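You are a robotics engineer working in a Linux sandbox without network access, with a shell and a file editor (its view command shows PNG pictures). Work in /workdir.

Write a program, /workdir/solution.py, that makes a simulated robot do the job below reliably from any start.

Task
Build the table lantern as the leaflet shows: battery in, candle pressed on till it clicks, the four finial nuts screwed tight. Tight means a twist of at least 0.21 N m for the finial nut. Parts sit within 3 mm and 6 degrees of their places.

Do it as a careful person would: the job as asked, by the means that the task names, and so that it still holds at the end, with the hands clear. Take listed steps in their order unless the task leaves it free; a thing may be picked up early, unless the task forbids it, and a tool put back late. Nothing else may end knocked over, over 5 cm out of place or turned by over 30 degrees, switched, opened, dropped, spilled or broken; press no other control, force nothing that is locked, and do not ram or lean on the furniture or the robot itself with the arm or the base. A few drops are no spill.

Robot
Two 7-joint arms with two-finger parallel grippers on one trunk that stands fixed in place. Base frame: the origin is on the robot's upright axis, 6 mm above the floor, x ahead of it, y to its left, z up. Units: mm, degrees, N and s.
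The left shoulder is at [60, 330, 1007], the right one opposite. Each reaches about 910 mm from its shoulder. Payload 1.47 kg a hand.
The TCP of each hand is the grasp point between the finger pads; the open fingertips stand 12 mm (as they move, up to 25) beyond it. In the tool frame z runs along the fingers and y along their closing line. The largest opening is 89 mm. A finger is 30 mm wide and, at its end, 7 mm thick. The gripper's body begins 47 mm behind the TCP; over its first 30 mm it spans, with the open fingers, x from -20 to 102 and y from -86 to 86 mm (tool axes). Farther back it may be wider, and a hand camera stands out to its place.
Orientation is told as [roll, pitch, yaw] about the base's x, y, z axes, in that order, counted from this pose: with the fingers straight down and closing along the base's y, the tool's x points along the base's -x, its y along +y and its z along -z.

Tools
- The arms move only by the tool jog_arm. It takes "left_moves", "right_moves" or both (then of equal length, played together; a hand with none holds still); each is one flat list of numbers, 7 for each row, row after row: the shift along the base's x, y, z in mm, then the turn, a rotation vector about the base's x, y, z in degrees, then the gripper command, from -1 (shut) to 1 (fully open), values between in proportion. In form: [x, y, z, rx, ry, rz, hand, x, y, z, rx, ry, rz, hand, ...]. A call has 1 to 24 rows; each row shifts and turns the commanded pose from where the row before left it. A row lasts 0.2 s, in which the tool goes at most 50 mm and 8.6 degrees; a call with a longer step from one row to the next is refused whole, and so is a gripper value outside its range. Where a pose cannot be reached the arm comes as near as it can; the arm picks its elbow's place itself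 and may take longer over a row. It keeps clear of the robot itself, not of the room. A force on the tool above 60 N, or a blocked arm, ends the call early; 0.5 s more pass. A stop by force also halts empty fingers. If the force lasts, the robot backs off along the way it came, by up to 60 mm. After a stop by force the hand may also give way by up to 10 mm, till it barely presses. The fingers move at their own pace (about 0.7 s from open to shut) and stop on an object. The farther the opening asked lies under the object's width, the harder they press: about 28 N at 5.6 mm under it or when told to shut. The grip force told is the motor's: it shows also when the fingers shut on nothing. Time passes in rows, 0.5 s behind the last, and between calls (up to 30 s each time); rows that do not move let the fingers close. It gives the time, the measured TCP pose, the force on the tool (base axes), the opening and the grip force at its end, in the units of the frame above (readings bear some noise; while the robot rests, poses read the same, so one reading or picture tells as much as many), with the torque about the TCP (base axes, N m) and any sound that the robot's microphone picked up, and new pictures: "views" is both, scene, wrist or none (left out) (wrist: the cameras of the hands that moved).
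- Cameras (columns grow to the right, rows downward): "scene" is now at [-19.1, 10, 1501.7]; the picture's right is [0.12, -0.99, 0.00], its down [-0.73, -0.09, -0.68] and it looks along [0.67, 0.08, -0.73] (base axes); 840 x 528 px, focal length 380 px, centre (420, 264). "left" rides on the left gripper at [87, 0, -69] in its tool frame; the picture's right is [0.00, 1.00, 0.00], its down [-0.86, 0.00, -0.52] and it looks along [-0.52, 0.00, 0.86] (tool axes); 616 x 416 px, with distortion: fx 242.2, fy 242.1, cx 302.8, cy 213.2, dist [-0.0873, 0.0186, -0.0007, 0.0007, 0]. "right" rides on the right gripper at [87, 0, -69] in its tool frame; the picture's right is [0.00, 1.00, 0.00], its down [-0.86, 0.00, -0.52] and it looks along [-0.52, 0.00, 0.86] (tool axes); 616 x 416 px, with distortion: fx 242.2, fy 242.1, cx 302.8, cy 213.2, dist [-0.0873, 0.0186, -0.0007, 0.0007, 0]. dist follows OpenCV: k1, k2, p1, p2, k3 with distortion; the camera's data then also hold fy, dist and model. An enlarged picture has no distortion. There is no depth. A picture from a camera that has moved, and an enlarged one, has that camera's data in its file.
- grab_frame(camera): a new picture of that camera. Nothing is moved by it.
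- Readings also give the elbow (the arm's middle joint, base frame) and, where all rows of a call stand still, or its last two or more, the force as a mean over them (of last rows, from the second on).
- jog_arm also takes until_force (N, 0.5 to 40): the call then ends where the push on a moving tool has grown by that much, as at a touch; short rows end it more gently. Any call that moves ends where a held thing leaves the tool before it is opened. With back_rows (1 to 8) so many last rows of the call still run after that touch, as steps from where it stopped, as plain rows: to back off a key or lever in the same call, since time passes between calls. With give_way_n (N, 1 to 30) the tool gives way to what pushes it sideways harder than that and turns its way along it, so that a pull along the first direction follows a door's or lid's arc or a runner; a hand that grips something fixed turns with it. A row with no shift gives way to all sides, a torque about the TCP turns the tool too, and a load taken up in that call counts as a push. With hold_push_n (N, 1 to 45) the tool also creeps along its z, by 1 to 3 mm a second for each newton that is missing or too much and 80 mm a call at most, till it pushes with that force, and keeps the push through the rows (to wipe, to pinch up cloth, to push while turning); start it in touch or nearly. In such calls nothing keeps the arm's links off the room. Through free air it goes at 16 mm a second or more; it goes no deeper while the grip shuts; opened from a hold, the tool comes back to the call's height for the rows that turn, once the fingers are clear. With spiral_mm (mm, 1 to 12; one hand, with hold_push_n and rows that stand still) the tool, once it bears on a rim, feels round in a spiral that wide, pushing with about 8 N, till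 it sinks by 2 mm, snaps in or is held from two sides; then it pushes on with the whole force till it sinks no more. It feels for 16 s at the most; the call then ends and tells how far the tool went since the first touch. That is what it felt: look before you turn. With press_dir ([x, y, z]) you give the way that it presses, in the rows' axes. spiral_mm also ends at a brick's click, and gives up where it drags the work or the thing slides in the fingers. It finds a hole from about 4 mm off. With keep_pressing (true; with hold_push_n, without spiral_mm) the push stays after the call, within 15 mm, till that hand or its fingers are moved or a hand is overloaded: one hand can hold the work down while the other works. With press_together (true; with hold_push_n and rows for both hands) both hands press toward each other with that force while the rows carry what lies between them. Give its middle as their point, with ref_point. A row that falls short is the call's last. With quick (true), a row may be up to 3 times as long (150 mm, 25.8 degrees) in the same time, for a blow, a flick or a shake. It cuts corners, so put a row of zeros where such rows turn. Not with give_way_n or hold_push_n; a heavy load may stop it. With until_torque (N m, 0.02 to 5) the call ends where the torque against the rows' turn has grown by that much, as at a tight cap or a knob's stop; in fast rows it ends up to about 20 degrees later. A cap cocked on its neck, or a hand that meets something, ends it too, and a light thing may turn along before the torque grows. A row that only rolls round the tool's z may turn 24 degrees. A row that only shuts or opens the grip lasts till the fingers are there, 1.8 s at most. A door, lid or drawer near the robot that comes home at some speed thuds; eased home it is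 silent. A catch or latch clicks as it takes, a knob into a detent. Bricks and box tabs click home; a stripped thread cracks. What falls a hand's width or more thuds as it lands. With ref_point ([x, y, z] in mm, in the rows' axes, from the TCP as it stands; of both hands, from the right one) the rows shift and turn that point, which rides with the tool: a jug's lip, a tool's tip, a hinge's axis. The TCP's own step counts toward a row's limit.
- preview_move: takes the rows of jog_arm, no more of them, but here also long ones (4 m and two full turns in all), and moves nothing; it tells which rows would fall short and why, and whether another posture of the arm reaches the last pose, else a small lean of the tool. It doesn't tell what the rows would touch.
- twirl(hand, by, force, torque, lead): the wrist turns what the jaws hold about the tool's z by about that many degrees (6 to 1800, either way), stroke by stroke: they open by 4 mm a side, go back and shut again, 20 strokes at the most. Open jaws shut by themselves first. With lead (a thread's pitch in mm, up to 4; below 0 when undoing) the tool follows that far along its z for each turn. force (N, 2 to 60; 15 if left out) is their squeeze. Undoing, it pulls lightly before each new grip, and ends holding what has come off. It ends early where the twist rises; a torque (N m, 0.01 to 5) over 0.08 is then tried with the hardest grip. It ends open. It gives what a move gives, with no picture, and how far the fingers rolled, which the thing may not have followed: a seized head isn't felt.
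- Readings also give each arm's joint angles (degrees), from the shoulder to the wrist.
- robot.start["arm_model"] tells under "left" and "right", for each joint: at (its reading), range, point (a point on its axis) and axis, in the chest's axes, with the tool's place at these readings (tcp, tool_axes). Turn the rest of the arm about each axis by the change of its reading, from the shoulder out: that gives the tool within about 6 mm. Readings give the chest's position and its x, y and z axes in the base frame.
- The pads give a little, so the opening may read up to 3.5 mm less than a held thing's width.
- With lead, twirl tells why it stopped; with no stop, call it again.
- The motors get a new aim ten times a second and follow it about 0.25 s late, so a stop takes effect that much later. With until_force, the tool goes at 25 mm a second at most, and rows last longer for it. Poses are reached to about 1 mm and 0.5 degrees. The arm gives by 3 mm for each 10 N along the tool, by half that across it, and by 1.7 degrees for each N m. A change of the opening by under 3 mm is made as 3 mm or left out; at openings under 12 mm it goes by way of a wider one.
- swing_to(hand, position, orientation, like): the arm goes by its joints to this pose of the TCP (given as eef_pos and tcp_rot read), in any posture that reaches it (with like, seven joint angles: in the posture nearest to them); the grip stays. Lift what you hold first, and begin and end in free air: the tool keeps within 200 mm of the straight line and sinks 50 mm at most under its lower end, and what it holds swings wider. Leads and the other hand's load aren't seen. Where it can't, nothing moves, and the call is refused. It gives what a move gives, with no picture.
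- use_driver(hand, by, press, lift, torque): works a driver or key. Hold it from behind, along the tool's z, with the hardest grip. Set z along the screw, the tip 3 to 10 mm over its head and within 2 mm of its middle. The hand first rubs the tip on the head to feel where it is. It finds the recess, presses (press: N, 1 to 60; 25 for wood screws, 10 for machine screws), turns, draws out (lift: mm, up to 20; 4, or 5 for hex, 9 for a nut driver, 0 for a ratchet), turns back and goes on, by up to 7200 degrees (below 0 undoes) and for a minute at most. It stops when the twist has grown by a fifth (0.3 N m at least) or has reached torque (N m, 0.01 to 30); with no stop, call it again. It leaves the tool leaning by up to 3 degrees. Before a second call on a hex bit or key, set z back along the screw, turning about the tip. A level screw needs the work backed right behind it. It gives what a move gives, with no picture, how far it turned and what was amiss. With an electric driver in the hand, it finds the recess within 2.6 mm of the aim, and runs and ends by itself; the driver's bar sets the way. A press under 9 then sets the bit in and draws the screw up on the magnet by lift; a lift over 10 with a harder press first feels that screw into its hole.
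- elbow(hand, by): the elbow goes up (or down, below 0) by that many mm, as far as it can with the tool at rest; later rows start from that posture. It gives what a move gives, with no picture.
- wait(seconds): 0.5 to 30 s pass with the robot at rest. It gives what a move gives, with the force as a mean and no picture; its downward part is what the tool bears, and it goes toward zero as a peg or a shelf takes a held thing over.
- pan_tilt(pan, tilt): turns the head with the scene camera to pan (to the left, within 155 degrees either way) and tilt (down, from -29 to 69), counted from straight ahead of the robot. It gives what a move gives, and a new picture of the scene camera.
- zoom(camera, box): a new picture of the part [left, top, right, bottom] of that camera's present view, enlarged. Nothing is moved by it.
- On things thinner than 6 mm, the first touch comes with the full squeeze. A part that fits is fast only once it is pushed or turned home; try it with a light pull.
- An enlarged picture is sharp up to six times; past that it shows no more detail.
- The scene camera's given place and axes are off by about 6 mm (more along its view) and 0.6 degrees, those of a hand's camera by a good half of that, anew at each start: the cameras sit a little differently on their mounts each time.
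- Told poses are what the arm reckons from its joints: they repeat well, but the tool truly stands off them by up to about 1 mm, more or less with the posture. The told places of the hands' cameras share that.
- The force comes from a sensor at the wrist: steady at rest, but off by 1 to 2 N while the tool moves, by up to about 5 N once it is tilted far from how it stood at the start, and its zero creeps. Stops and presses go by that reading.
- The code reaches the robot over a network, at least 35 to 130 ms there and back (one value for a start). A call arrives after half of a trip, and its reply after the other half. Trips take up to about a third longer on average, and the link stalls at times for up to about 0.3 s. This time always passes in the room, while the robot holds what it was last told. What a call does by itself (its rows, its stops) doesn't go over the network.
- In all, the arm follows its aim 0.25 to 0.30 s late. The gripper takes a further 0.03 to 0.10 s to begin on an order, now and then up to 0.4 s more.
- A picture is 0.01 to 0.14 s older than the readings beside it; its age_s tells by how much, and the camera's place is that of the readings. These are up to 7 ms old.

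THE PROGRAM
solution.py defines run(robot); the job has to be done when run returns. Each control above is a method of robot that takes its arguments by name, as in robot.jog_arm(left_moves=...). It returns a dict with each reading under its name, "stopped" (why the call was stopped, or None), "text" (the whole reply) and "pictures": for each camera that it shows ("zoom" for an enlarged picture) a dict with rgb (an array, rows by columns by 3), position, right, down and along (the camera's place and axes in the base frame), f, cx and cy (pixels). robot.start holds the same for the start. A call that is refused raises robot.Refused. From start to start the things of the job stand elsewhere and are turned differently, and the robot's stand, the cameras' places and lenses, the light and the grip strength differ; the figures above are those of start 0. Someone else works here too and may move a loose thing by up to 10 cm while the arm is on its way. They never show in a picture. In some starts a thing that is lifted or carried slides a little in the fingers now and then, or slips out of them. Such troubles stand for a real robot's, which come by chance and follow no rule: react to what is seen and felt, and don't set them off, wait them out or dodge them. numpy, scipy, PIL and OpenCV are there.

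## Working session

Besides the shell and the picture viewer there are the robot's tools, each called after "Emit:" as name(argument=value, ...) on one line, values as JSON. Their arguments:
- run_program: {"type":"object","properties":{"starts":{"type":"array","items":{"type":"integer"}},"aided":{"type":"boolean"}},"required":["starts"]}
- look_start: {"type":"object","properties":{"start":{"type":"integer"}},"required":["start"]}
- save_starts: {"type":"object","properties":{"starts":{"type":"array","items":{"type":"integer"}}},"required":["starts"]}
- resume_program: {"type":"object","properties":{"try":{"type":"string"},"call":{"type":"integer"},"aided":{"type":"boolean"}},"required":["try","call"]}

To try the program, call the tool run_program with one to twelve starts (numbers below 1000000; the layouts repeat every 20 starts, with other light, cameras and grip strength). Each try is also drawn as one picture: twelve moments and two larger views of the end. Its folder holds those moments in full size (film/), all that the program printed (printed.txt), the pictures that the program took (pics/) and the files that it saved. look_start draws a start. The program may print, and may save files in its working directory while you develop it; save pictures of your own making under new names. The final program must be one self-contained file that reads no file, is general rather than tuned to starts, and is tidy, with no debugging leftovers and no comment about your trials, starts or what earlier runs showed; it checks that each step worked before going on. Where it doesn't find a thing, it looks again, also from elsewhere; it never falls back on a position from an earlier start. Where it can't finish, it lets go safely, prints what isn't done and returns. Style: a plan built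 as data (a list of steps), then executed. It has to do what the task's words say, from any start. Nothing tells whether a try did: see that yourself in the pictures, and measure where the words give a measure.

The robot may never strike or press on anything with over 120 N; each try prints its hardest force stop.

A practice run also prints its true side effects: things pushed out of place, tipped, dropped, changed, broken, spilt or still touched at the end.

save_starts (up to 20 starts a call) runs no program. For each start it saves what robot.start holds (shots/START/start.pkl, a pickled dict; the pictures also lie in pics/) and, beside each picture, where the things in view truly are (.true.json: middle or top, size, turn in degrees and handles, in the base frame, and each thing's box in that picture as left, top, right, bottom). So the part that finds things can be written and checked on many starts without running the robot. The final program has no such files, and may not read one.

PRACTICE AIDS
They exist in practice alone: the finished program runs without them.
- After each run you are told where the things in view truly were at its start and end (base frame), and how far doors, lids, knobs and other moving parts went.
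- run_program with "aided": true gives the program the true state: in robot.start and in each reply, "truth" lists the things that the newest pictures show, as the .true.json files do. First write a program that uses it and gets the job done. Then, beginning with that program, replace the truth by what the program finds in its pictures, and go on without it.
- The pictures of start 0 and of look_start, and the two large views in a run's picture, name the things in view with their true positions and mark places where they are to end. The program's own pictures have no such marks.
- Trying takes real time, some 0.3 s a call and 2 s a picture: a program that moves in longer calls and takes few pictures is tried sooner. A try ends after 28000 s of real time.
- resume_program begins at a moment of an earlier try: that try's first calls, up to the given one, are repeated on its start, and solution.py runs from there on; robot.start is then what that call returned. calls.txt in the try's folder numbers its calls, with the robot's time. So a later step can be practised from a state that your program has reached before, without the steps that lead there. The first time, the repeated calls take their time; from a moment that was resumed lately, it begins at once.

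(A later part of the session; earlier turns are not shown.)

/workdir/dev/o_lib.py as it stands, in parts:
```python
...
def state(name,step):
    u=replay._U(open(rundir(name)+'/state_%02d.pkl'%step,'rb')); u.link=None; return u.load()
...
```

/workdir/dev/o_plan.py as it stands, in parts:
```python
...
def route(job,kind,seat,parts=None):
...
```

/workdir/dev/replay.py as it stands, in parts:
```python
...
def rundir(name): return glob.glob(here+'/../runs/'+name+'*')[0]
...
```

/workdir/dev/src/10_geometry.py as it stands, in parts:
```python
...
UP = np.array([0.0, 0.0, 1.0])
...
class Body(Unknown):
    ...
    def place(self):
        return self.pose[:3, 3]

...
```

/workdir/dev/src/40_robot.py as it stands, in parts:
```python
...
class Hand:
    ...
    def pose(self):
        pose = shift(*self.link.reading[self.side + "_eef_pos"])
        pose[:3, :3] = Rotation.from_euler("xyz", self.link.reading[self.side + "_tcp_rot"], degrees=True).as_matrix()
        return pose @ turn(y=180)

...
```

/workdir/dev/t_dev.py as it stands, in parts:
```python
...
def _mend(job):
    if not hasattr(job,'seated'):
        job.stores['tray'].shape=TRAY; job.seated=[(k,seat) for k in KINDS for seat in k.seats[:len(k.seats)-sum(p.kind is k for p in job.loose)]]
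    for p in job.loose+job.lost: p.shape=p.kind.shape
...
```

```bash
cd /workdir/dev; cat src/70_seat.py src/90_plan.py
```

```text
# ---------------------------------------------------------------- taking, carrying and putting down

LOOPS = (1.0, 1.5, 2.0, 2.5, 3.0)   # radii with which a blocked part feels for its way


def take(job, way):
    """Picks the part up."""
    part, kind, hand = way.part, way.part.kind, job.use(way.hand)
    near = approach(part.straightened @ way.take @ inv(way.hold))
    bottom, top = np.sort(part.corners[:, 2])[[0, -1]] - carry(near, hand.body(near, way.gape).shape.skin)[:, 2].min()
    hand.grip(way.gape)
    hand.travel(hand.eased(shift(z=max(top + 22, bottom + 85)) @ near, way.hold[:3, 3]), job.things())
    sight_loose(job, part)
    pose = part.straightened @ way.take
    tool = pose @ inv(way.hold)
    near = approach(tool)
    if not hand.follow([hand.eased(shift(z=top + 6) @ near, way.hold[:3, 3]), near, *stretch(near, tool)], 5, until_force=5):
        hand.settle(tool, tolerance=0.5)
    arrived = norm(step_between(hand.pose, tool)) < 3
    if arrived:
        hand.grip(0)
    if not way.width - 4 < hand.opening < way.width + 2:
        hand.failures.append(tool)
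        hand.grip(way.gape)
        hand.follow([approach(hand.pose)], 10)
        job.lose(part)
        raise Setback(f"the fingers {'did not close on' if arrived else 'met something beside'} the {kind.name}")
    job.loose.remove(part)
    job.way, hand.load, hand.hold = way, part, inv(hand.pose) @ pose
    hand.hold[1, 3] = way.hold[1, 3]
    hand.move(14 * UP, 5)


def sight_hold(job, hand, views):
    """Measures how the part sits in the fingers; it may have slid down or swung between the pads."""
    part, pads = hand.load, hand.pose @ shift(z=17)
    part.pose = hand.pose @ hand.hold
    spread, pivot = np.array([2, 0.6, 2, 0.8, 2, 0.8 * (part.kind.fold > 0)]), carry(inv(part.pose), pads[:3, 3])
    for drops, swings in (((0,), (0,)), ((-4, 0, 4, 8, 12), (-8, -4, 0, 4, 8))):
        starts = [shift(z=-drop) @ pads @ turn(y=swing) @ inv(pads) @ hand.pose @ hand.hold for drop in drops for swing in swings]
        part.pose = hand.pose @ hand.hold
        share = fit_best(views, part, starts, job.things(), spread, 2.5, pivot)
        if share > 0.7:
            break
    hand.hold = inv(hand.pose) @ part.pose
    part.expect(0.3 * spread, pivot)


def sight_lantern(job, views, others):
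    """Fits the lantern, and the far cameras to it."""
    lantern = job.lantern
    lantern.pose = upright(*lantern.place[:2], job.table.place[2], yaw_of(lantern.pose))
    fit(views, [lantern.expect((1.5, 1.5, 0.6, 0, 0, 0.6))], others, slack=3)
    if support(views, lantern, others, least=0) < SEEN:
        raise Setback("the lantern is not where it was")
    for view in views:
        view.sag.expect(view.sag.spread / 4)


def sight_load(job, hand, seat, close):
    """Measures the held part and the lantern in the same pictures; from close by, only the mouth of the guide counts."""
    part, lantern = hand.load, job.lantern
    mouth = carry(seat @ shift(z=part.kind.gates[0]), part.shape.corners[::2])
    views = job.views(np.r_[part.corners, carry(lantern.pose, mouth)], 14)
    sight_lantern(job, views, [part, *job.loose])
    sight_hold(job, hand, views)
    if close:
        near = Body(lantern.shape.between(mouth.min(0) - 20, mouth.max(0) + 20), lantern.pose, (1, 1, 0.6, 0, 0, 0.3))
        for view in views[1:]:
            view.sag.expect(FAR_SAG)
        fit(views, [part, near], job.loose, slack=1.2)
        lantern.pose, hand.hold = near.pose, inv(hand.pose) @ part.pose


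def tool_over(hand, target, height):
    """The tool's pose that holds its load this high over the target."""
    return hand.eased(shift(z=height) @ target @ inv(hand.hold), hand.hold[:3, 3])


def aim(hand, target, height):
    goal = tool_over(hand, target, height)
    if hand.follow([goal], 4, until_force=5):
        raise Setback(f"the {hand.load.kind.name} met something on its way down")
    hand.settle(goal, hand.hold[:3, 3])
    hand.tare = hand.force
    log("aimed", to_vector(inv(target) @ hand.load.pose))


def bring_over(job, way, seat):
    """Sets the held part exactly over the mouth of its guide."""
    hand, lantern, gate = way.hand, job.lantern, way.part.kind.gates[0]
    clear, put = lantern.shape.corners[-1, 2] + 20 - seat[2, 3], None
    while put is None or not np.allclose(put, way.put):
        put = way.put
        hand.travel(tool_over(hand, lantern.pose @ seat @ put, clear), job.things())
        sight_load(job, hand, seat @ put, close=False)
        if way.part.shape.apart(way.hold, hand.hold) > 3:
            way.hold = hand.hold
            plan_put(job, way, seat)
    descent = [tool_over(hand, lantern.pose @ seat @ put, height) for height in np.linspace(clear, gate + 14, 5)]
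    if hand.follow(descent, 5, until_force=5):
        raise Setback(f"the {way.part.kind.name} met something on its way down")
    sight_load(job, hand, seat @ put, close=True)
    aim(hand, lantern.pose @ seat @ put, gate + 3)


def wriggle(hand, radius, guided):
    """Presses lightly and leads the held part's foot round a small loop; a guided part is swayed about the grip."""
    start, foot = hand.pose, hand.load.place
    size = norm(hand.load.shape.corners[-1, :2])
    poses = []
    for index in range(11):
        offset = carry(turn(z=45 * index + 100 * radius), (radius * (0 < index < 10), 0, 0))
        twist = min(30 * radius / size, 2.5) * np.sin(0.4 * np.pi * index) * (hand.load.kind.fold > 0)
        sway = np.degrees(np.cross(offset, UP) / (start[2, 3] - foot[2])) if guided else np.zeros(3)
        poses.append(stepped(start, np.r_[offset * (not guided) - 2 * UP, sway + twist * UP]))
    hand.follow(poses)


def lower(hand, target, gates, goal, enough):
    """Lowers the held part toward the goal's height over the target, slowly at each gate.

    Where it is blocked above the height that is enough, it feels for its way. Returns the height that it got to."""
    part, blocked_at, tries = hand.load, np.inf, 0
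    while True:
        hand.relax()
        height, steps = part.place[2] - target[2, 3], []
        while height > goal or not steps:
            pace = 1 if any(-2 < height - gate < 8 for gate in (*gates, 0)) else min(5, max(1, height - goal))
            steps.append(np.r_[0, 0, -pace, 0, 0, 0])
            height -= pace
        hand.jog(steps, until_force=3.5)
        height = part.place[2] - target[2, 3]
        log("lower", goal, to_vector(inv(target) @ part.pose), hand.force - hand.tare)
        if height < enough:
            return height
        blocked_at, tries = height, 0 if height < blocked_at - 2 else tries + 1
        if tries == len(LOOPS):
            raise Setback(f"the {part.kind.name} does not go in")
        hand.relax()
        wriggle(hand, LOOPS[tries], guided=part.kind is POST and height < 60)


def put_down(job, seat):
    """Puts the held part on a free spot, from which it can be taken anew for this seat."""
    way, hand, part = job.way, job.way.hand, job.way.part
    rest = plan_rest(job, way, free_spots(job, part, True), seat) or plan_rest(job, way, free_spots(job, part, False), seat)
    if rest is None:
        raise Setback(f"there is no room to put the {part.kind.name} down")
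    spot, pose = rest
    gate = 10 * (part.kind.store == "rack")
    hand.travel(tool_over(hand, pose, gate + 25), job.things())
    sight_hold(job, hand, job.views(part.corners))
    aim(hand, pose, gate + 4)
    lower(hand, pose, (gate,), goal=-5, enough=5)
    hand.let_go()
    part.pose = spot
    job.loose.insert(0, part)
    job.way = None


def fetch(job, kind, seat):
    """Gets a part of this kind into a grip in which it can be seated. One that lies by the lantern comes first."""
    for _ in range(24):
        if job.way is None:
            parts = [part for part in job.loose if part.kind is kind]
            parts = [part for part in parts if part.gap([job.lantern]) < 15] or parts
            way = choose_way(job, parts, seat)
            if way is None:
                shove(job, next((part for part in parts if not part.stands), parts[0]))
            else:
                log("way", way.hand.side, to_vector(way.hold), "direct" * (way.put is not None))
                take(job, way)
        elif job.way.put is None:
            put_down(job, seat)
        else:
            return job.way
    raise Impasse(f"the {kind.name} cannot be gripped for its seat")


# ---------------------------------------------------------------- seating and fastening

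TIGHT = 0.21        # N m
SNUG = 0.27         # N m, the twist aimed at
FIRM = 48.0         # N, enough for any push fit
SEATED = 2.0        # mm


def set_home(job, way, seat):
    """Guides the part down to its seat, or as far as the hand can follow it."""
    hand, kind = way.hand, way.part.kind
    if way.fall:
        lower(hand, job.lantern.pose @ seat, kind.gates, goal=way.fall, enough=kind.fall + 6)
    elif lower(hand, job.lantern.pose @ seat, kind.gates, goal=-6, enough=6) > SEATED:
        sight_load(job, hand, seat, close=False)
        lower(hand, job.lantern.pose @ seat, kind.gates, goal=-6, enough=SEATED)


def set_on(job, way, seat):
    """Sets the part on what it is to be fastened to."""
    gates = way.part.kind.gates
    lower(way.hand, job.lantern.pose @ seat, gates, goal=gates[0] - 9, enough=gates[0] - 2)


def start_in(job, way, seat):
    """Starts the battery in its tight ring."""
    way.hand.move(-6 * UP, 1, until_force=3)
    way.hand.press(9)


def inspect(job, part, seat):
    """Looks how high a part that has been let go sits over its seat; it counts as lost if it is not there."""
    lantern, kind = job.lantern, part.kind
    if job.busy:
        job.busy.rise(lantern.place[2] + max(lantern.shape.corners[-1, 2], seat[2, 3] + kind.height + 8) + 42)
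    starts = [lantern.pose @ seat @ shift(z=height) for height in np.arange(0, min(kind.gates[0], 70) + 2, 4)]
    last, part.pose = part.pose, starts[0]
    views = job.views(np.r_[part.corners, carry(starts[-1], part.shape.corners)], 25)
    sight_lantern(job, views, [part, *job.loose])
    if fit_best(views, part, starts, job.things(), (0.7, 0.7, 2, 1, 1, 1.5 * (kind.fold > 0)), 2) < CLEARLY_SEEN - 0.02:
        part.pose, job.way = last, None
        job.lost.append(part)
        raise Setback(f"the {kind.name} is not on its seat")
    log("inspect", kind.name, to_vector(inv(lantern.pose @ seat) @ part.pose))
    return (inv(lantern.pose @ seat) @ part.pose)[2, 3]


def come_onto(job, part, seat, opening, tips):
    """Brings an upright hand over a placed part, with its fingertips so high above the part's underside."""
    hold = inv(shift(*part.kind.grips[0][:2], tips) @ DOWN @ shift(z=-fingertips(opening)))
    target = upright(*(job.lantern.pose @ seat)[:2, 3], part.place[2], yaw_of(job.lantern.pose @ seat))
    for hand in sorted(job.hands, key=lambda hand: hand is not job.busy):
        spin = best_of((merit(job, Way(part, hand, hold), target @ spin, 4), spin) for spin in part.kind.turns)
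        if spin is not None:
            break
    else:
        raise Setback(f"no hand can get at the {part.kind.name}")
    clear = max(job.lantern.corners[-1, 2], part.corners[:, 2].max()) + 15 - target[2, 3] - tips
    job.use(hand).travel(hand.eased(shift(z=clear) @ target @ spin @ inv(hold), hold[:3, 3]), [*job.things(), part])
    hand.grip(max(opening, 30))
    height = inspect(job, part, seat)
    tool = job.lantern.pose @ seat @ shift(z=height) @ spin @ inv(hold)
    hand.grip(opening)
    if hand.follow([hand.eased(shift(z=rise) @ tool, hold[:3, 3]) for rise in np.linspace(clear, 0, 5)], 5, until_force=5):
        raise Setback(f"the fingers met something above the {part.kind.name}")
    hand.settle(tool, hold[:3, 3], tolerance=0.5)
    hand.tare = hand.force
    return hand


def press_on_top(job, part, seat, opening, top, force, done=lambda: False):
    """Presses with the fingertips on the part, top mm above its underside."""
    hand = come_onto(job, part, seat, opening, top + 5)
    hand.move(-10 * UP, 1.5, until_force=4)
    hand.press(force, done)
    hand.move(8 * UP, 4)


def nudge(job, part, seat, height):
    """Helps a part down that has stuck short of its seat."""
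    press_on_top(job, part, seat, 9 * (part.kind is POST), part.kind.height, 12)


def press_in(job, part, seat, height):
    press_on_top(job, part, seat, 0, 21, FIRM)


def click_on(job, part, seat, height):
    def clicked():
        return any(word in sound for sound in job.link.sounds for word in ("snap", "click"))
    if not clicked() or height > SEATED:
        press_on_top(job, part, seat, 20, 55, FIRM, clicked)
    if not clicked():
        raise Setback("the candle does not click")


def turning(degrees, rows=1):
    return [np.r_[0, 0, 0, -degrees * UP]] * rows


def regrip_nut(hand):
    """Turns the open hand back and takes the hardest grip; returns the torque that it read before."""
    hand.grip(NUT.width + NUT.play)
    hand.jog(turning(min(hand.roll(hand.pose) - 50, 0) / 12, 12) + turning(0))
    idle = hand.torque[2]
    hand.grip(0)
    hand.relax()
    return idle


def tighten(job, hand):
    """Turns the nut on by small steps and returns the most twist that it has borne.

    It stops where the lantern turns along. Where the pads slip early, they hold better in a long brisk stroke."""
    idle, twists, yaw = regrip_nut(hand), [0.0], yaw_of(job.lantern.pose)
    for step in range(1, 13):
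        hand.jog(turning(4) + turning(0, 2))
        twists.append(hand.torque[2] - idle)
        if step % 3 == 0:
            relocate(job, job.lantern, "lantern")
        if np.mean(twists[-2:]) >= SNUG or abs(wrap(yaw_of(job.lantern.pose) - yaw)) > 4:
            log("twists", np.array(twists))
            log("along", wrap(yaw_of(job.lantern.pose) - yaw))
            return max(twists)
    log("twists", np.array(twists))
    log("along", wrap(yaw_of(job.lantern.pose) - yaw))
    for asked in (SNUG, TIGHT + 0.03, TIGHT + 0.01):
        regrip_nut(hand)
        if max(twists) < asked and "torque" in str(hand.jog(turning(8, 8), until_torque=asked)):
            twists.append(asked)
        hand.jog(turning(16, 6))
    log("stroke", max(twists))
    return max(twists)


def screw_tight(job, part, seat, height):
    """Runs the nut down its thread and tightens it."""
    hand = come_onto(job, part, seat, NUT.width + NUT.play, NUT.tips)
    for _ in range(4):
        if job.link("twirl", hand=hand.side, by=1800, force=20, torque=0.12, lead=1.0)["stopped"]:
            break
    twist = tighten(job, hand)
    hand.grip(NUT.width + NUT.play)
    relocate(job, job.lantern, "lantern")
    if twist < TIGHT:
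        raise Setback(f"the nut bears only {twist:.2f} N m")


def mount(job, kind, index, insert, fasten):
    """Fetches a part, seats it, fastens it and checks it; after a setback it goes on from where the part is."""
    seat = kind.seats[index]
    way = fetch(job, kind, seat)
    part = way.part
    if way.hand.load is not None:
        bring_over(job, way, seat)
        job.link.sounds.clear()
        way.placed = True
        insert(job, way, seat @ way.put)
        way.hand.let_go()
    height = inspect(job, part, seat)
    if fasten is not nudge or height > SEATED:
        fasten(job, part, seat, height)
        if inspect(job, part, seat) > SEATED:
            raise Setback(f"the {kind.name} does not sit down on its seat")
    job.lantern.shape = Shape().include(job.lantern.shape).include(kind.shape, seat)
    job.seated.append((kind, seat))
    job.way = None
# ---------------------------------------------------------------- the plan

@dataclass
class Step:
    name: str
    action: callable
    arguments: tuple = ()


PLAN = [
    Step("find the kit", survey),
    Step("draw the base within reach", draw_base),
    Step("calibrate the cameras", calibrate),
    Step("battery in", mount, (BATTERY, 0, start_in, press_in)),
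    Step("candle pressed on", mount, (CANDLE, 0, set_on, click_on)),
    *(Step(f"post {index + 1}", mount, (POST, index, set_home, nudge)) for index in range(4)),
    *(Step(f"skirt board {index + 1}", mount, (SKIRT, index, set_home, nudge)) for index in range(4)),
    *(Step(f"lattice panel {index + 1}", mount, (PANEL, index, set_home, nudge)) for index in range(4)),
    Step("top frame", mount, (FRAME, 0, set_home, nudge)),
    *(Step(f"finial nut {index + 1} tight", mount, (NUT, index, set_on, screw_tight)) for index in range(4)),
    Step("roof", mount, (ROOF, 0, set_home, nudge)),
    Step("hands clear", Job.rest),
]
ATTEMPTS = 10


def back_off(job):
    """Draws the working hand straight up; a held part that will not come along is left where it sticks."""
    hand = job.busy
    if hand is None or job.table is None:
        return
    top = job.lantern.corners[-1, 2] + 20
    if hand.load is not None and hand.load.place[2] < top - 5:
        if "force" in str(hand.rise(hand.pose[2, 3] + top - hand.load.place[2], until_force=12)) and hand.force[2] < -5:
            hand.let_go()
    if hand.load is None:
        hand.grip(max(hand.asked, min(hand.opening + 12, OPEN)))
        hand.rise(top + 45)


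def regroup(job, attempt):
    """Gets ready for another attempt; a part still in the hand is given a new grip at every second one."""
    back_off(job)
    if job.busy and job.busy.load is not None:
        relocate(job, job.lantern, "lantern")
        if attempt % 2 == 0:
            job.way.hold, job.way.put = job.busy.hold, None
    elif len(job.stores) == 2:
        if job.way and not job.way.placed:
            job.lost.append(job.way.part)
            job.way = None
        take_stock(job)


def perform(job, step):
    for attempt in range(ATTEMPTS):
        try:
            if attempt:
                regroup(job, attempt)
            step.action(job, *step.arguments)
            return True
        except Setback as setback:
            print(f"{step.name}: {setback}")
        except Impasse as impasse:
            print(f"{step.name}: {impasse}")
            break
    return False


def give_up(job):
    """Puts down what is held and takes the hands away."""
    def unload(job):
        if job.busy and job.busy.load is not None:
            put_down(job, None)
    for action in (back_off, unload, back_off, Job.rest):
        try:
            action(job)
        except Setback as setback:
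            print(f"giving up: {setback}")


def execute(job, plan):
    for index, step in enumerate(plan):
        if not perform(job, step):
            give_up(job)
            print("Not done:", "; ".join(left.name for left in plan[index:]))
            return
    print("The lantern is built.")


def run(robot):
    execute(Job(robot), PLAN)
```

```bash
cd /workdir/dev; ls; ls /workdir; ls /tmp/cases | head -50; cat t_dev.py; cat o_lib.py o_plan.py c_drops.py res.sh
```

```text
build.py
c.py
c_drops.py
c_stats.py
e1.py
e2.py
e3.py
explib.py
grip_draw.py
joints.py
kin.py
lg.sh
lib.py
m_base.py
m_parts.py
m_parts2.py
m_rack.py
mont.py
o_bench.py
o_cases.py
o_hunt.py
o_lib.py
o_plan.py
o_survey.py
o_tray.py
pic.py
replay.py
res.sh
slides.py
src
src_v1
src_v2
stats.py
t_dev.py
t_survey.py
util.py
dev
pics
runs
shots
solution.py
start0
038_start0_31.pkl
038_start0_32.pkl
038_start0_33.pkl
038_start0_37.pkl
038_start0_38.pkl
038_start0_39.pkl
038_start0_40.pkl
038_start1_31.pkl
038_start1_33.pkl
038_start1_34.pkl
038_start1_35.pkl
038_start1_36.pkl
038_start1_37.pkl
038_start1_38.pkl
038_start1_39.pkl
038_start1_40.pkl
041_start27_31.pkl
041_start27_32.pkl
041_start27_33.pkl
041_start27_34.pkl
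041_start27_35.pkl
041_start27_36.pkl
041_start27_37.pkl
041_start27_38.pkl
041_start27_39.pkl
041_start27_40.pkl
041_start29_31.pkl
041_start29_32.pkl
041_start29_33.pkl
041_start29_34.pkl
041_start29_35.pkl
041_start29_36.pkl
041_start29_37.pkl
041_start29_38.pkl
041_start29_39.pkl
# ======== development wrapper (not part of the final program)
import builtins as _bi, pickle as _pk, time as _time, sys as _sys, os as _os, io as _io, traceback as _tb
np.set_printoptions(precision=2,suppress=True,linewidth=200)
_CFG={}
_N=[0]; _LOG=[None]; _JOB=[None]; _PICS=[True]
def log(*a):
    _bi.print("[%d]"%_N[0],*a,file=_LOG[0] or _sys.stdout,flush=True)
_DROP=[None]; _carrying=[False]; _cross=Hand.cross
def _cross2(s,*a,**k):
    _carrying[0]=True
    try: return _cross(s,*a,**k)
    finally: _carrying[0]=False
Hand.cross=_cross2
def _truth(job,part):
    key={'battery':'battery','candle':'candle','post':'post','skirt board':'skirt','lattice panel':'lattice','top frame':'frame','finial nut':'nut','roof':'roof'}[part.kind.name]
    T=[t for t in job.link.reading.get('truth') or [] if key in t['name']]
    if T: t=min(T,key=lambda t:norm(t['centre']-part.middle)); return 'TRUTH miss %s yaw %s tilt %s'%((part.middle-t['centre']).round(1),t.get('yaw'),t.get('tilt'))
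    return ''
class _Rec:
    def __init__(s,robot):
        s.r=robot; s.start=robot.start; s.Refused=robot.Refused; s.f=open('rec.pkl','wb'); s.dump('start',{},robot.start)
    def dump(s,name,kw,r):
        r=dict(r)
        if 'pictures' in r:
            r['pictures']={k:{**v,'rgb':cv2.imencode('.png',np.asarray(v['rgb']),[cv2.IMWRITE_PNG_COMPRESSION,1])[1]} for k,v in r['pictures'].items()}
        _pk.dump((name,kw,r),s.f); s.f.flush()
    def __getattr__(s,name):
        def call(**kw):
            if name=='jog_arm' and _DROP[0] is not None and _JOB[0].busy and _JOB[0].busy.load is not None and _carrying[0]:
                key=_JOB[0].busy.side+'_moves'; m=np.reshape(kw[key],(-1,7)).copy(); k=int(_DROP[0]*len(m)); _DROP[0]=None
                log('INJECT drop at row',k,'of',len(m)); m=m[:k+3]; m[k:,6]=2*(_JOB[0].busy.opening+8)/OPEN-1
                call(**{key:m.ravel().tolist()}); return call(**{key:[0,0,0,0,0,0,-1]})
            _N[0]+=1
            try: r=getattr(s.r,name)(**kw)
            except s.Refused as e:
                s.dump(name,kw,{'refused':str(e)}); log('REFUSED',name,e); raise
            s.dump(name,kw,r); _note(name,kw,r); return r
        return call
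def _note(name,kw,r):
    if name in ('zoom','grab_frame','pan_tilt','wait','preview_move'): return
    side=kw.get('hand') or ('left' if 'left_moves' in kw else 'right' if 'right_moves' in kw else (_JOB[0].busy.side if _JOB[0] and _JOB[0].busy else 'left'))
    extra=[l for l in r.get('text','').split('\n') if not l.startswith(('t:','left_','right_','chest','head','left joints','right joints'))and l.strip()]
    m=np.reshape(kw.get(side+'_moves',np.zeros(7)),(-1,7))
    log('  .',name[:5],side[0],len(m),m[:,:3].sum(0).round(1),{k:v for k,v in kw.items() if 'moves' not in k and k not in('hand','like','position','orientation')} or '','t',r['t'],r[side+'_eef_pos'],r[side+'_tcp_rot'],'F',r[side+'_contact_force'],'w',r[side+'_grip_width'],' | '.join(extra).replace("stopped in row","STOP").replace("the force on the tool changed by as much as was asked; the commanded pose now lies","")[:600])
def _overlay(view,bodies,others):
    im=cv2.resize((255*(view.rgb/255.)**0.7).astype(np.uint8),None,fx=1.5,fy=1.5,interpolation=cv2.INTER_CUBIC)
    for b,c in zip(bodies,itertools.cycle([(0,255,0),(0,200,255),(255,0,255)])):
        for u,v in view.pixels(carry(b.pose,view.visible(b,[*bodies,*others])[:,:3])):
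            cv2.circle(im,(int(round(((u+.5)*1.5-.5)*16)),int(round(((v+.5)*1.5-.5)*16))),14,c,-1,cv2.LINE_AA,4)
    return im
def _dump(tag,views,bodies,others):
    if not _PICS[0]: return
    ims=[_overlay(v,bodies,others) for v in views[:3]]; h=max(i.shape[0] for i in ims)
    cv2.imwrite('dbg_%04d_%s.jpg'%(_N[0],tag),np.concatenate([np.pad(i,((0,h-len(i)),(0,0),(0,0))) for i in ims],1)[...,::-1],[cv2.IMWRITE_JPEG_QUALITY,88])
def _name(b): return b.kind.name.split()[-1] if hasattr(b,'kind') else 'lantern' if _JOB[0] and b is _JOB[0].lantern else 'body'
_depth=[0]; _track=track; _fit=fit; _perform=perform
def track(views,body,others,*a,**k):
    _depth[0]+=1; before=body.pose
    try: s=_track(views,body,others,*a,**k)
    finally: _depth[0]-=1
    log('track',_name(body),a[:2],'sup %.2f'%s,np.array([support([v],body,others,0) for v in views[:4]]),to_vector(body.pose),'moved',to_vector(inv(before)@body.pose)); _dump('track',views,[body],others); return s
_fit_best=fit_best
def fit_best(views,body,starts,others,*a,**k):
    _depth[0]+=1; before=body.pose
    try: s=_fit_best(views,body,starts,others,*a,**k)
    finally: _depth[0]-=1
    if _depth[0]==0:
        log('best',_name(body),len(starts),'sup %.2f'%s,np.array([support([v],body,others,0) for v in views[:4]]),'moved',to_vector(inv(before)@body.pose)); _dump('best',views,[body,_JOB[0].lantern],others)
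    return s
def fit(views,bodies,others=(),**k):
    before=[b.pose for b in bodies]; _fit(views,bodies,others,**k)
    if _depth[0]==0:
        for b,p in zip(bodies,before): log('fit',_name(b),'sup',np.array([support([v],b,[*bodies,*others],0) for v in views[:4]]),to_vector(b.pose),'moved',to_vector(inv(p)@b.pose))
        for c in k.get('cameras',()): log('   mount',c.name,to_vector(c.mount.pose))
        if len(bodies)>1 or k.get('cameras'): _dump('fit',views,bodies,others)
class _P(_pk.Pickler):
    def persistent_id(s,o):
        if isinstance(o,Link): return 'link'
        if isinstance(o,Kind): return 'kind:'+o.name
        if isinstance(o,type) and globals().get(o.__name__) is o and o.__module__==Job.__module__: return 'class:'+o.__name__
class _U(_pk.Unpickler):
    def persistent_load(s,i):
        return s.link if i=='link' else [k for k in KINDS if k.name==i[5:]][0] if i.startswith('kind:') else globals()[i[6:]]
def perform(job,step):
    i=PLAN.index(step) if step in PLAN else -1
    with open('state_%02d.pkl'%i,'wb') as f: _P(f).dump((_N[0],job))
    log('STEP',i,step.name,'t',job.link.reading['t'],'cpu %.0f'%_time.process_time(),'real %.0f'%(_time.time()-_T0))
    return _perform(job,step)
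def print(*a): log('SAY',*a); _sys.stdout.write(' '.join(map(str,a))[:150]+'\n')
def _mend(job):
    if not hasattr(job,'seated'):
        job.stores['tray'].shape=TRAY; job.seated=[(k,seat) for k in KINDS for seat in k.seats[:len(k.seats)-sum(p.kind is k for p in job.loose)]]
    for p in job.loose+job.lost: p.shape=p.kind.shape
def _restore(robot,path):
    u=_U(open(path,'rb')); u.link=Link(robot); _N[0],job=u.load(); _mend(job); return job
def _main(robot,cfg):
    global _T0
    _T0=_time.time(); first=0
    if cfg.get('state'): job=_restore(robot,cfg['state']); first=int(cfg['state'][-6:-4])
    else: job=Job(robot)
    _JOB[0]=job
    if cfg.get('pre'): cfg['pre'](job)
    execute(job,[s for i,s in enumerate(PLAN) if first<=i<cfg.get('until',99) and i not in cfg.get('skip',())])
    if cfg.get('post'): cfg['post'](job)
    log('END t',job.link.reading['t'],'cpu %.0f'%_time.process_time(),'real %.0f'%(_time.time()-_T0))
def run(robot):
    cv2.setNumThreads(1); _LOG[0]=open('log.txt','w'); _pk.dump({k:v for k,v in _CFG.items() if not callable(v)},open('cfg.pkl','wb'))
    try: _main(_Rec(robot),_CFG)
    except Exception: log(_tb.format_exc()); _sys.stdout.write(_tb.format_exc()[-500:])
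import replay; from replay import *
def state(name,step):
    u=replay._U(open(rundir(name)+'/state_%02d.pkl'%step,'rb')); u.link=None; return u.load()
def ortho(view,pose,xr,yr,s,tick=20):
    xs,ys=np.meshgrid(np.arange(*xr,1/s),np.arange(yr[1],yr[0],-1/s))
    px=view.pixels(carry(pose,np.stack([xs,ys,0*xs],-1))).astype(np.float32)
    im=cv2.remap((255*(view.rgb/255)**0.7).astype(np.uint8),px,None,cv2.INTER_CUBIC)
    for x in range(xr[0],xr[1],tick): cv2.putText(im,str(x),(int((x-xr[0])*s),22),0,0.35,(0,255,0)); cv2.line(im,(int((x-xr[0])*s),0),(int((x-xr[0])*s),10),(0,255,0))
    for y in range(yr[0],yr[1],tick): cv2.putText(im,str(y),(12,int((yr[1]-y)*s)),0,0.35,(0,255,0)); cv2.line(im,(0,int((yr[1]-y)*s)),(10,int((yr[1]-y)*s)),(0,255,0))
    return im
# offline: plans all grasps on the true layouts
import replay; from replay import *
import pickle,json,time
def make(k,edge=500,yaw0=0):
    class R: start=pickle.load(open('../shots/%d/start.pkl'%k,'rb'))
    job=Job(R); T={}
    for f in glob.glob('../shots/%d/pics/*.true.json'%k):
        for t in json.load(open(f))['things']: T.setdefault(t['name'],[]).append(t)
    z=T['lantern base'][0]['foot_top_z'][0]; job.table=Body(TABLE,upright(edge,10,z))
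    for n,kind in (('top frame',FRAME),('lantern roof',ROOF),('lantern battery',BATTERY)):
        if n in T: t=T[n][0]; tray=upright(*t['centre'][:2],z,t['yaw']+90)@shift(*-kind.homes[0][:2,3]); break
    bs=[(t,62) for t in T.get('skirt board',[])]+[(t,-62) for t in T.get('lattice panel',[])]
    ps=np.array([(turn(z=-(t['yaw']+90))@shift(*t['centre']))[:2,3]-(0,y) for t,y in bs]); yaw=bs[0][0]['yaw']+90
    rack=turn(z=yaw)@shift(ps[:,0].min()+75,ps[:,1].mean(),z)
    job.stores={'tray':Body(TRAY,tray),'rack':Body(RACK,rack)}
    job.lantern=Body(BASE,choose_workplace(job)@upright(6,0,0,yaw0))
    job.loose=[Part(kind,job.stores[kind.store].pose@h) for kind in KINDS for h in kind.homes]
    return job
def tag(way): return way.hand.side[0]+'%d%s%s'%(round(tilt_of(way.hold@DOWN)),'t%d'%round(tilt_of(way.take)) if 1<tilt_of(way.take)<9 else '','f%d'%way.fall if way.fall else '')+('x' if way.width==36 else '')+('' if way.part.stands else '[tilt %.0f roll %.0f]'%(tilt_of(way.part.pose@way.take@inv(way.hold)@DOWN),way.hand.roll(way.part.pose@way.take@inv(way.hold))))
def route(job,kind,seat,parts=None):
    o=''
    parts=parts or [p for p in job.loose if p.kind is kind]
    for _ in range(12):
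        way=choose_way(job,parts,seat)
        if way is None:
            part=parts[0]
            try: push,length,height=plan_push(job,part)
            except Setback: return o+'FAIL',part
            o+='push%s%d(%.0f@%.0f h%.0f t%.0f)'%(push.hand.side[0],push.opening,length,heading(push.toward),height-job.table.place[2],tilt_of(push.tool@DOWN))
            off=length*push.toward; part.pose=shift(*off+Relief(job.things(part)).lift(part.below+off)*UP)@part.pose; continue
        o+=tag(way)
        if way.put is not None: return o,way.part
        s,p=plan_rest(job,way,free_spots(job,way.part,True),seat) or plan_rest(job,way,free_spots(job,way.part,False),seat); t=p@inv(way.hold)
        o+='>(%d,%d%s%s)'%(*s[:2,3],'' if s[2,2]>.5 else ' lying','' if tilt_of(t@DOWN)<31 else ' tilt %.0f roll %.0f'%(tilt_of(t@DOWN),way.hand.roll(t))); way.part.pose=s
    return o+'LOOP',parts[0]
if __name__=='__main__':
  for k in map(int,sys.argv[2:]):
    job=make(k,float(sys.argv[1])); out=[]; t=time.time()
    for kind in KINDS:
        o=kind.name.split()[-1][:4]+':'
        for seat in kind.seats:
            r,part=route(job,kind,seat); o+=r
            job.loose.remove(part)
            if kind is NUT:
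                hold=inv(shift(z=3)@DOWN@shift(z=-fingertips(36)))
                o+='/'+''.join(h.side[0].upper() for h in job.hands if any(merit(job,Way(part,h,hold),job.lantern.pose@seat@shift(z=6)@s,4) is not None for s in kind.turns))
            o+=' '; job.lantern.shape=Shape().include(job.lantern.shape).include(kind.shape,seat)
        out.append(o)
    log(k,job.lantern.place[:2].round(),' '.join(out),'%.0fs'%(time.time()-t))
def _drops(kinds):
    def go(job):
        dice=np.random.default_rng(int(abs(job.lantern.place.sum())*1000)+_CFG.get('seed',0)); n=0
        for kind in kinds:
            for part,seat in zip([p for p in job.loose if p.kind is kind],kind.seats):
                try:
                    way=direct_way(job,part,part.straightened,seat)
                    if way is None: continue
                    take(job,way); _DROP[0]=dice.uniform(0.05,1)
                    clear=job.lantern.shape.corners[-1,2]+20-seat[2,3]
                    try: way.hand.travel(tool_over(way.hand,job.lantern.pose@seat@way.put,clear),job.things())
                    except Setback as e: log('SAY',e)
                    job.way=None; job.lost=[part]; start=part.middle; back_off(job)
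                    n+=1
                    with open('state_%02d.pkl'%(30+n),'wb') as f: _P(f).dump((_N[0],job))
                    log('STEP',30+n,'hunt')
                    take_stock(job)
                    log('FOUND',30+n,kind.name,'from',start.round(),'at',(part.middle-job.table.place[2]*UP).round(1),'up',part.pose[2,:3],_truth(job,part))
                    with open('state_%02d.pkl'%(60+n),'wb') as f: _P(f).dump((_N[0],job))
                    log('STEP',60+n,'found')
                except Setback as e:
                    log('MISSED',30+n,kind.name,e); job.lost=[]; job.way=None; back_off(job)
        job.rest()
    return go
#!/bin/bash
# res.sh RUN STEP [extra python]: builds solution.py to resume at that step's saved state; prints try and call
d=$(ls -d /workdir/runs/$1*); s=$(printf '%s/state_%02d.pkl' $d $2)
printf '_CFG.update(state="%s")\n%s\n' "$s" "$3" > /workdir/dev/c.py
cd /workdir/dev; python3 build.py t_dev.py c.py; echo $(basename $d) $(grep "STEP $2 " $d/log.txt | head -1)
```

```bash
cd /workdir/dev; cat o_bench.py o_cases.py build.py lg.sh; ls /workdir/tries 2>/dev/null | tail -30
```

```text
import replay; from replay import *
import time
replay._PICS[0]=False; replay._LOG[0]=open('/dev/null','w'); cv2.setNumThreads(1)
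def case(f):
    u=replay._U(open(f,'rb')); u.link=None; job,part,area,group,centre,found=u.load(); replay._JOB[0]=job; replay._mend(job); part.shape=part.kind.shape
    views=[View({**p,'rgb':cv2.imdecode(p['rgb'],1)},m,sc) for p,m,sc in group]
    for v in views[:3]: v.sag.expect(FAR_SAG)
    for v in views: v.compare(job.pieces())
    return job,part,area,views,centre,found
if __name__=='__main__':
  for f in sys.argv[1:]:
    t=time.time(); job,part,area,views,centre,found=case(f); out=''
    for poses in suspects(job,part.kind,views,area):
        trial=Body(part.shape,poses[0]); s=fit_best(views,trial,poses,job.things(),part.kind.tumbled,3); d=norm(trial.middle-centre)
        out+=' %.2f@%.0f'%(s,d)
        if d<5 and s>0.55: out+=' up%s'%trial.pose[2,:3]+('' if found is None else ' was %.2f'%found[2,2]); break
    else: out+=' MISS'
    sys.stdout.write('%s %s%s %.0fs\n'%(f[11:-4],part.kind.name[:5],out,time.time()-t))
"""collects the hunts of drop tests: job, part, area, views and truth -> /tmp/cases/*.pkl (needs the source that the runs used)"""
import replay; from o_lib import *
os.makedirs('/tmp/cases',exist_ok=True); replay._PICS[0]=False; replay._LOG[0]=open('/dev/null','w')
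for run in sys.argv[1:]:
  for step in range(31,41):
    if not os.path.exists(rundir(run)+'/state_%d.pkl'%step): continue
    robot,path=restore(run,step); job=replay._restore(robot,path); replay._JOB[0]=job; part=job.lost.pop()
    take_stock(job); first=replay._N[0]
    txt=open(rundir(run)+'/log.txt').read(); import re
    last=int(re.search(r'\[(\d+)\] (FOUND|MISSED) %d '%step,txt)[1]); groups=[]; truth=[]; seq=[]
    for n,k,r in robot.it:
        first+=1
        if first>last: break
        job.link.reading.update({a:b for a,b in r.items() if a!='pictures'}); truth+=r.get('truth') or []
        if n=='zoom':
            h=[h for h in job.hands if h.side==k['camera']]; parked=not h or norm(step_between(h[0].pose,h[0].parking))<10
            allparked=all(norm(step_between(x.pose,x.parking))<10 for x in job.hands)
            if k['camera']=='scene' and allparked: groups.append([])
            if len(groups[-1])<5:
                cam=[c for c in job.watchers if c.name==k['camera']][0] if parked else h[0].camera
                groups[-1].append((r['pictures']['zoom'],cam.mount,[h[0].body(with_camera=False)] if h else []))
    lastp=np.r_[part.place[:2],job.table.place[2]]; areas=[lastp]+sorted(carry(job.table.pose,AREAS),key=lambda a:norm(a-lastp))
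    found=state(run,step+30)[1].loose[-1].pose if os.path.exists(rundir(run)+'/state_%d.pkl'%(step+30)) else None
    key={'skirt board':'skirt','lattice panel':'lattice'}.get(part.kind.name,part.kind.name.split()[-1])
    T={tuple(t['centre']):t for t in truth if key in t['name'] and min([norm(p.middle-t['centre']) for p in job.pieces()])>9}
    centre=np.array(list(T)[-1]) if T else Body(part.shape,found).middle if found is not None else None
    if centre is None or centre[2]<500: continue
    i=[j for j in range(len(groups)) if np.abs(areas[j]-centre)[:2].max()<185][0]
    with open('/tmp/cases/%s_%d.pkl'%(run,step),'wb') as f: replay._P(f).dump((job,part,areas[i],groups[i],centre,found))
    sys.stdout.write('%s %d %s area %d %s|'%(run[-2:],step,part.kind.name[:5],i,len(T)))
"""python3 build.py [tail.py ...]: concatenates src/* (and dev tails) into solution.py"""
import glob,sys,os
here=os.path.dirname(os.path.abspath(__file__))
parts=[open(f).read().strip('\n') for f in sorted(glob.glob(here+'/src/*.py'))]
parts+=[open(os.path.join(here,f)).read().strip('\n') for f in sys.argv[1:]]
open(here+'/../solution.py','w').write('\n\n\n'.join(parts)+'\n')
compile(open(here+'/../solution.py').read(),'solution.py','exec')
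print('built',sum(p.count('\n')+3 for p in parts),'lines')
#!/bin/bash
# lg.sh RUN FROMSTEP [TOSTEP] [width]
f=$(ls -d /workdir/runs/$1*)/log.txt
awk -v a=$2 -v b=${3:-$2} '/\] STEP /{s=$3} s>=a && s<=b' $f | sed 's/  */ /g; s/\[ /[/g; s/jog_a //' | cut -c1-${4:-230}
```

```bash
cd /workdir/dev; cat replay.py; cat > o_route.py <<'EOF'
import replay; from o_lib import *; from o_plan import route
import time
replay._PICS[0]=False
for f in sys.argv[1:]:
    run,step=f.split(':'); 
    if not os.path.exists(rundir(run)+'/state_%s.pkl'%step): continue
    job=state(run,int(step))[1]; replay._mend(job); replay._JOB[0]=job
    part=job.loose[-1]; kind=part.kind
    # other strays are taken away
    job.loose=[p for p in job.loose if p is part or min(norm(p.place-(job.stores[p.kind.store].pose@h)[:3,3]) for h in p.kind.homes)<8]
    t=time.time(); replay._LOG[0]=open('/dev/null','w')
    desc='%s %s at %s up %s'%(f[4:],kind.name.split()[0],(part.middle-job.table.place[2]*UP).round(),part.pose[2,:3])
    try: r=route(job,kind,kind.seats[0],[part])[0]
    except Exception as e:
        import traceback; r=traceback.format_exc()[-600:]
    sys.stdout.write('%s: %s %.0fs\n'%(desc,r,time.time()-t)); sys.stdout.flush()
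EOF
python3 build.py t_dev.py; export OMP_NUM_THREADS=1; for r in 041_start27 041_start29; do for s in $(seq 61 70); do echo $r:$s; done; done | timeout 560 xargs -P2 -n1 python3 o_route.py
```

```text
"""python3 replay.py RUN [STEP [UNTIL]]: replays a recorded try offline with the present source (pictures go to /tmp/rp)"""
import glob,sys,os,pickle,numpy as np,cv2
here=os.path.dirname(os.path.abspath(__file__))
for f in sorted(glob.glob(here+'/src/*.py'))+[here+'/t_dev.py']: exec(compile(open(f).read(),f,'exec'))
class Diverged(BaseException): pass
def records(run):
    with open(run+'/rec.pkl','rb') as f:
        while True:
            try: yield pickle.load(f)
            except EOFError: return
def unpack(r):
    if 'pictures' in r: r['pictures']={k:{**v,'rgb':cv2.imdecode(v['rgb'],1)} for k,v in r['pictures'].items()}
    return r
class Replay:
    class Refused(Exception): pass
    def __init__(s,run,skip=0):
        s.it=records(run); s.start=unpack(next(s.it)[2])
        for _ in range(skip): s.start={**s.start,**{k:v for k,v in next(s.it)[2].items() if k!='pictures'}}
    def __getattr__(s,name):
        def call(**kw):
            n,k,r=next(s.it,(None,None,None)); _N[0]+=1
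            if n!=name or k.get('camera')!=kw.get('camera'): raise Diverged('%d: recorded %s, asked %s'%(_N[0],n,name))
            if 'refused' in r: raise s.Refused(r['refused'])
            if VERBOSE: _note(name,k,r)
            return unpack(r)
        return call
VERBOSE=False
def rundir(name): return glob.glob(here+'/../runs/'+name+'*')[0]
def restore(name,step):
    run_=rundir(name); cfg=pickle.load(open(run_+'/cfg.pkl','rb'))
    def count(p):
        u=_U(open(p,'rb')); u.link=None; return u.load()[0]
    path=run_+'/state_%02d.pkl'%step
    return Replay(run_,count(path)-(count(cfg['state']) if cfg.get('state') else 0)),path
def scratch():
    os.makedirs('/tmp/rp',exist_ok=True); os.chdir('/tmp/rp')
    for f in glob.glob('*'): os.remove(f)
if __name__=='__main__':
    a=sys.argv[1:]; step=int(a[1]) if len(a)>1 else 0
    robot,path=restore(a[0],step); scratch()
    try: _main(robot,{'state':path,'until':int(a[2]) if len(a)>2 else step+1})
    except Diverged as e: log('DIVERGED',e)
built 2316 lines
start27:61 lattice at [ 577. -272.   55.] up [ 0.01 -0.05 -1.  ]: r5[tilt 5 roll 72] 0s
start27:62 lattice at [936. 155.   7.] up [ 0.01 -0.01 -1.  ]: FAIL 1s
start27:65 finial at [667.  87.  15.] up [-0. -0.  1.]: FAIL 7s
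start27:67 finial at [913. 225.  12.] up [-0.92  0.38  0.05]: l30[tilt 58 roll -6]>(739,225 lying tilt 60 roll 12)l90[tilt 0 roll 12]>(504,253 tilt 65 roll -106)l0 12s
start27:68 finial at [694. 221.  23.] up [-0.01  0.    1.  ]: l0 0s
start27:69 roof at [688. 284.  32.] up [-0. -0.  1.]: l0 0s
start27:70 top at [577. 177.  27.] up [-0.02 -0.31  0.95]: l0[tilt 18 roll 0] 0s
start29:62 lattice at [ 652. -113.   17.] up [-0.08  0.96 -0.26]: pushr0(90@-168 h12 t0)pushr0(50@-168 h12 t0)r20[tilt 75 roll -34] 5s
start27:66 finial at [629. 158.  11.] up [-0.52 -0.68 -0.51]: pushl0(10@8 h9 t15)pushl0(20@143 h14 t0)l135[tilt 22 roll 70]>(705,238 lying tilt 45 roll 101)l105[tilt 15 roll -78]>(525,234 tilt 80 roll 15)l0 26s
start29:64 finial at [804. 120.  15.] up [-0.  0.  1.]: l15 0s
start29:66 finial at [548.  49.  32.] up [-0.06  0.08 -0.99]: FAIL 6s
start29:67 finial at [778. 332.  22.] up [-0.68  0.73  0.09]: l90[tilt 14 roll 88]>(498,306 tilt 90 roll 7)l0 1s
start29:65 finial at [657. 252.  21.] up [0.1  0.99 0.04]: pushl0(30@4 h22 t0)l90[tilt 6 roll 54]>(721,261 tilt 65 roll 10)l0 8s
start29:68 roof at [748. 479.  32.] up [0. 0. 1.]: l0 0s
start29:69 top at [600. 443.  23.] up [-0.  0.  1.]: l0 0s
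```

```bash
cd /workdir/dev; python3 build.py t_dev.py; df -h /workdir | tail -1; du -sh /workdir/runs
```

```text
built 2316 lines
/dev/vda        252G   12G   70G  15% /
11G	/workdir/runs
```

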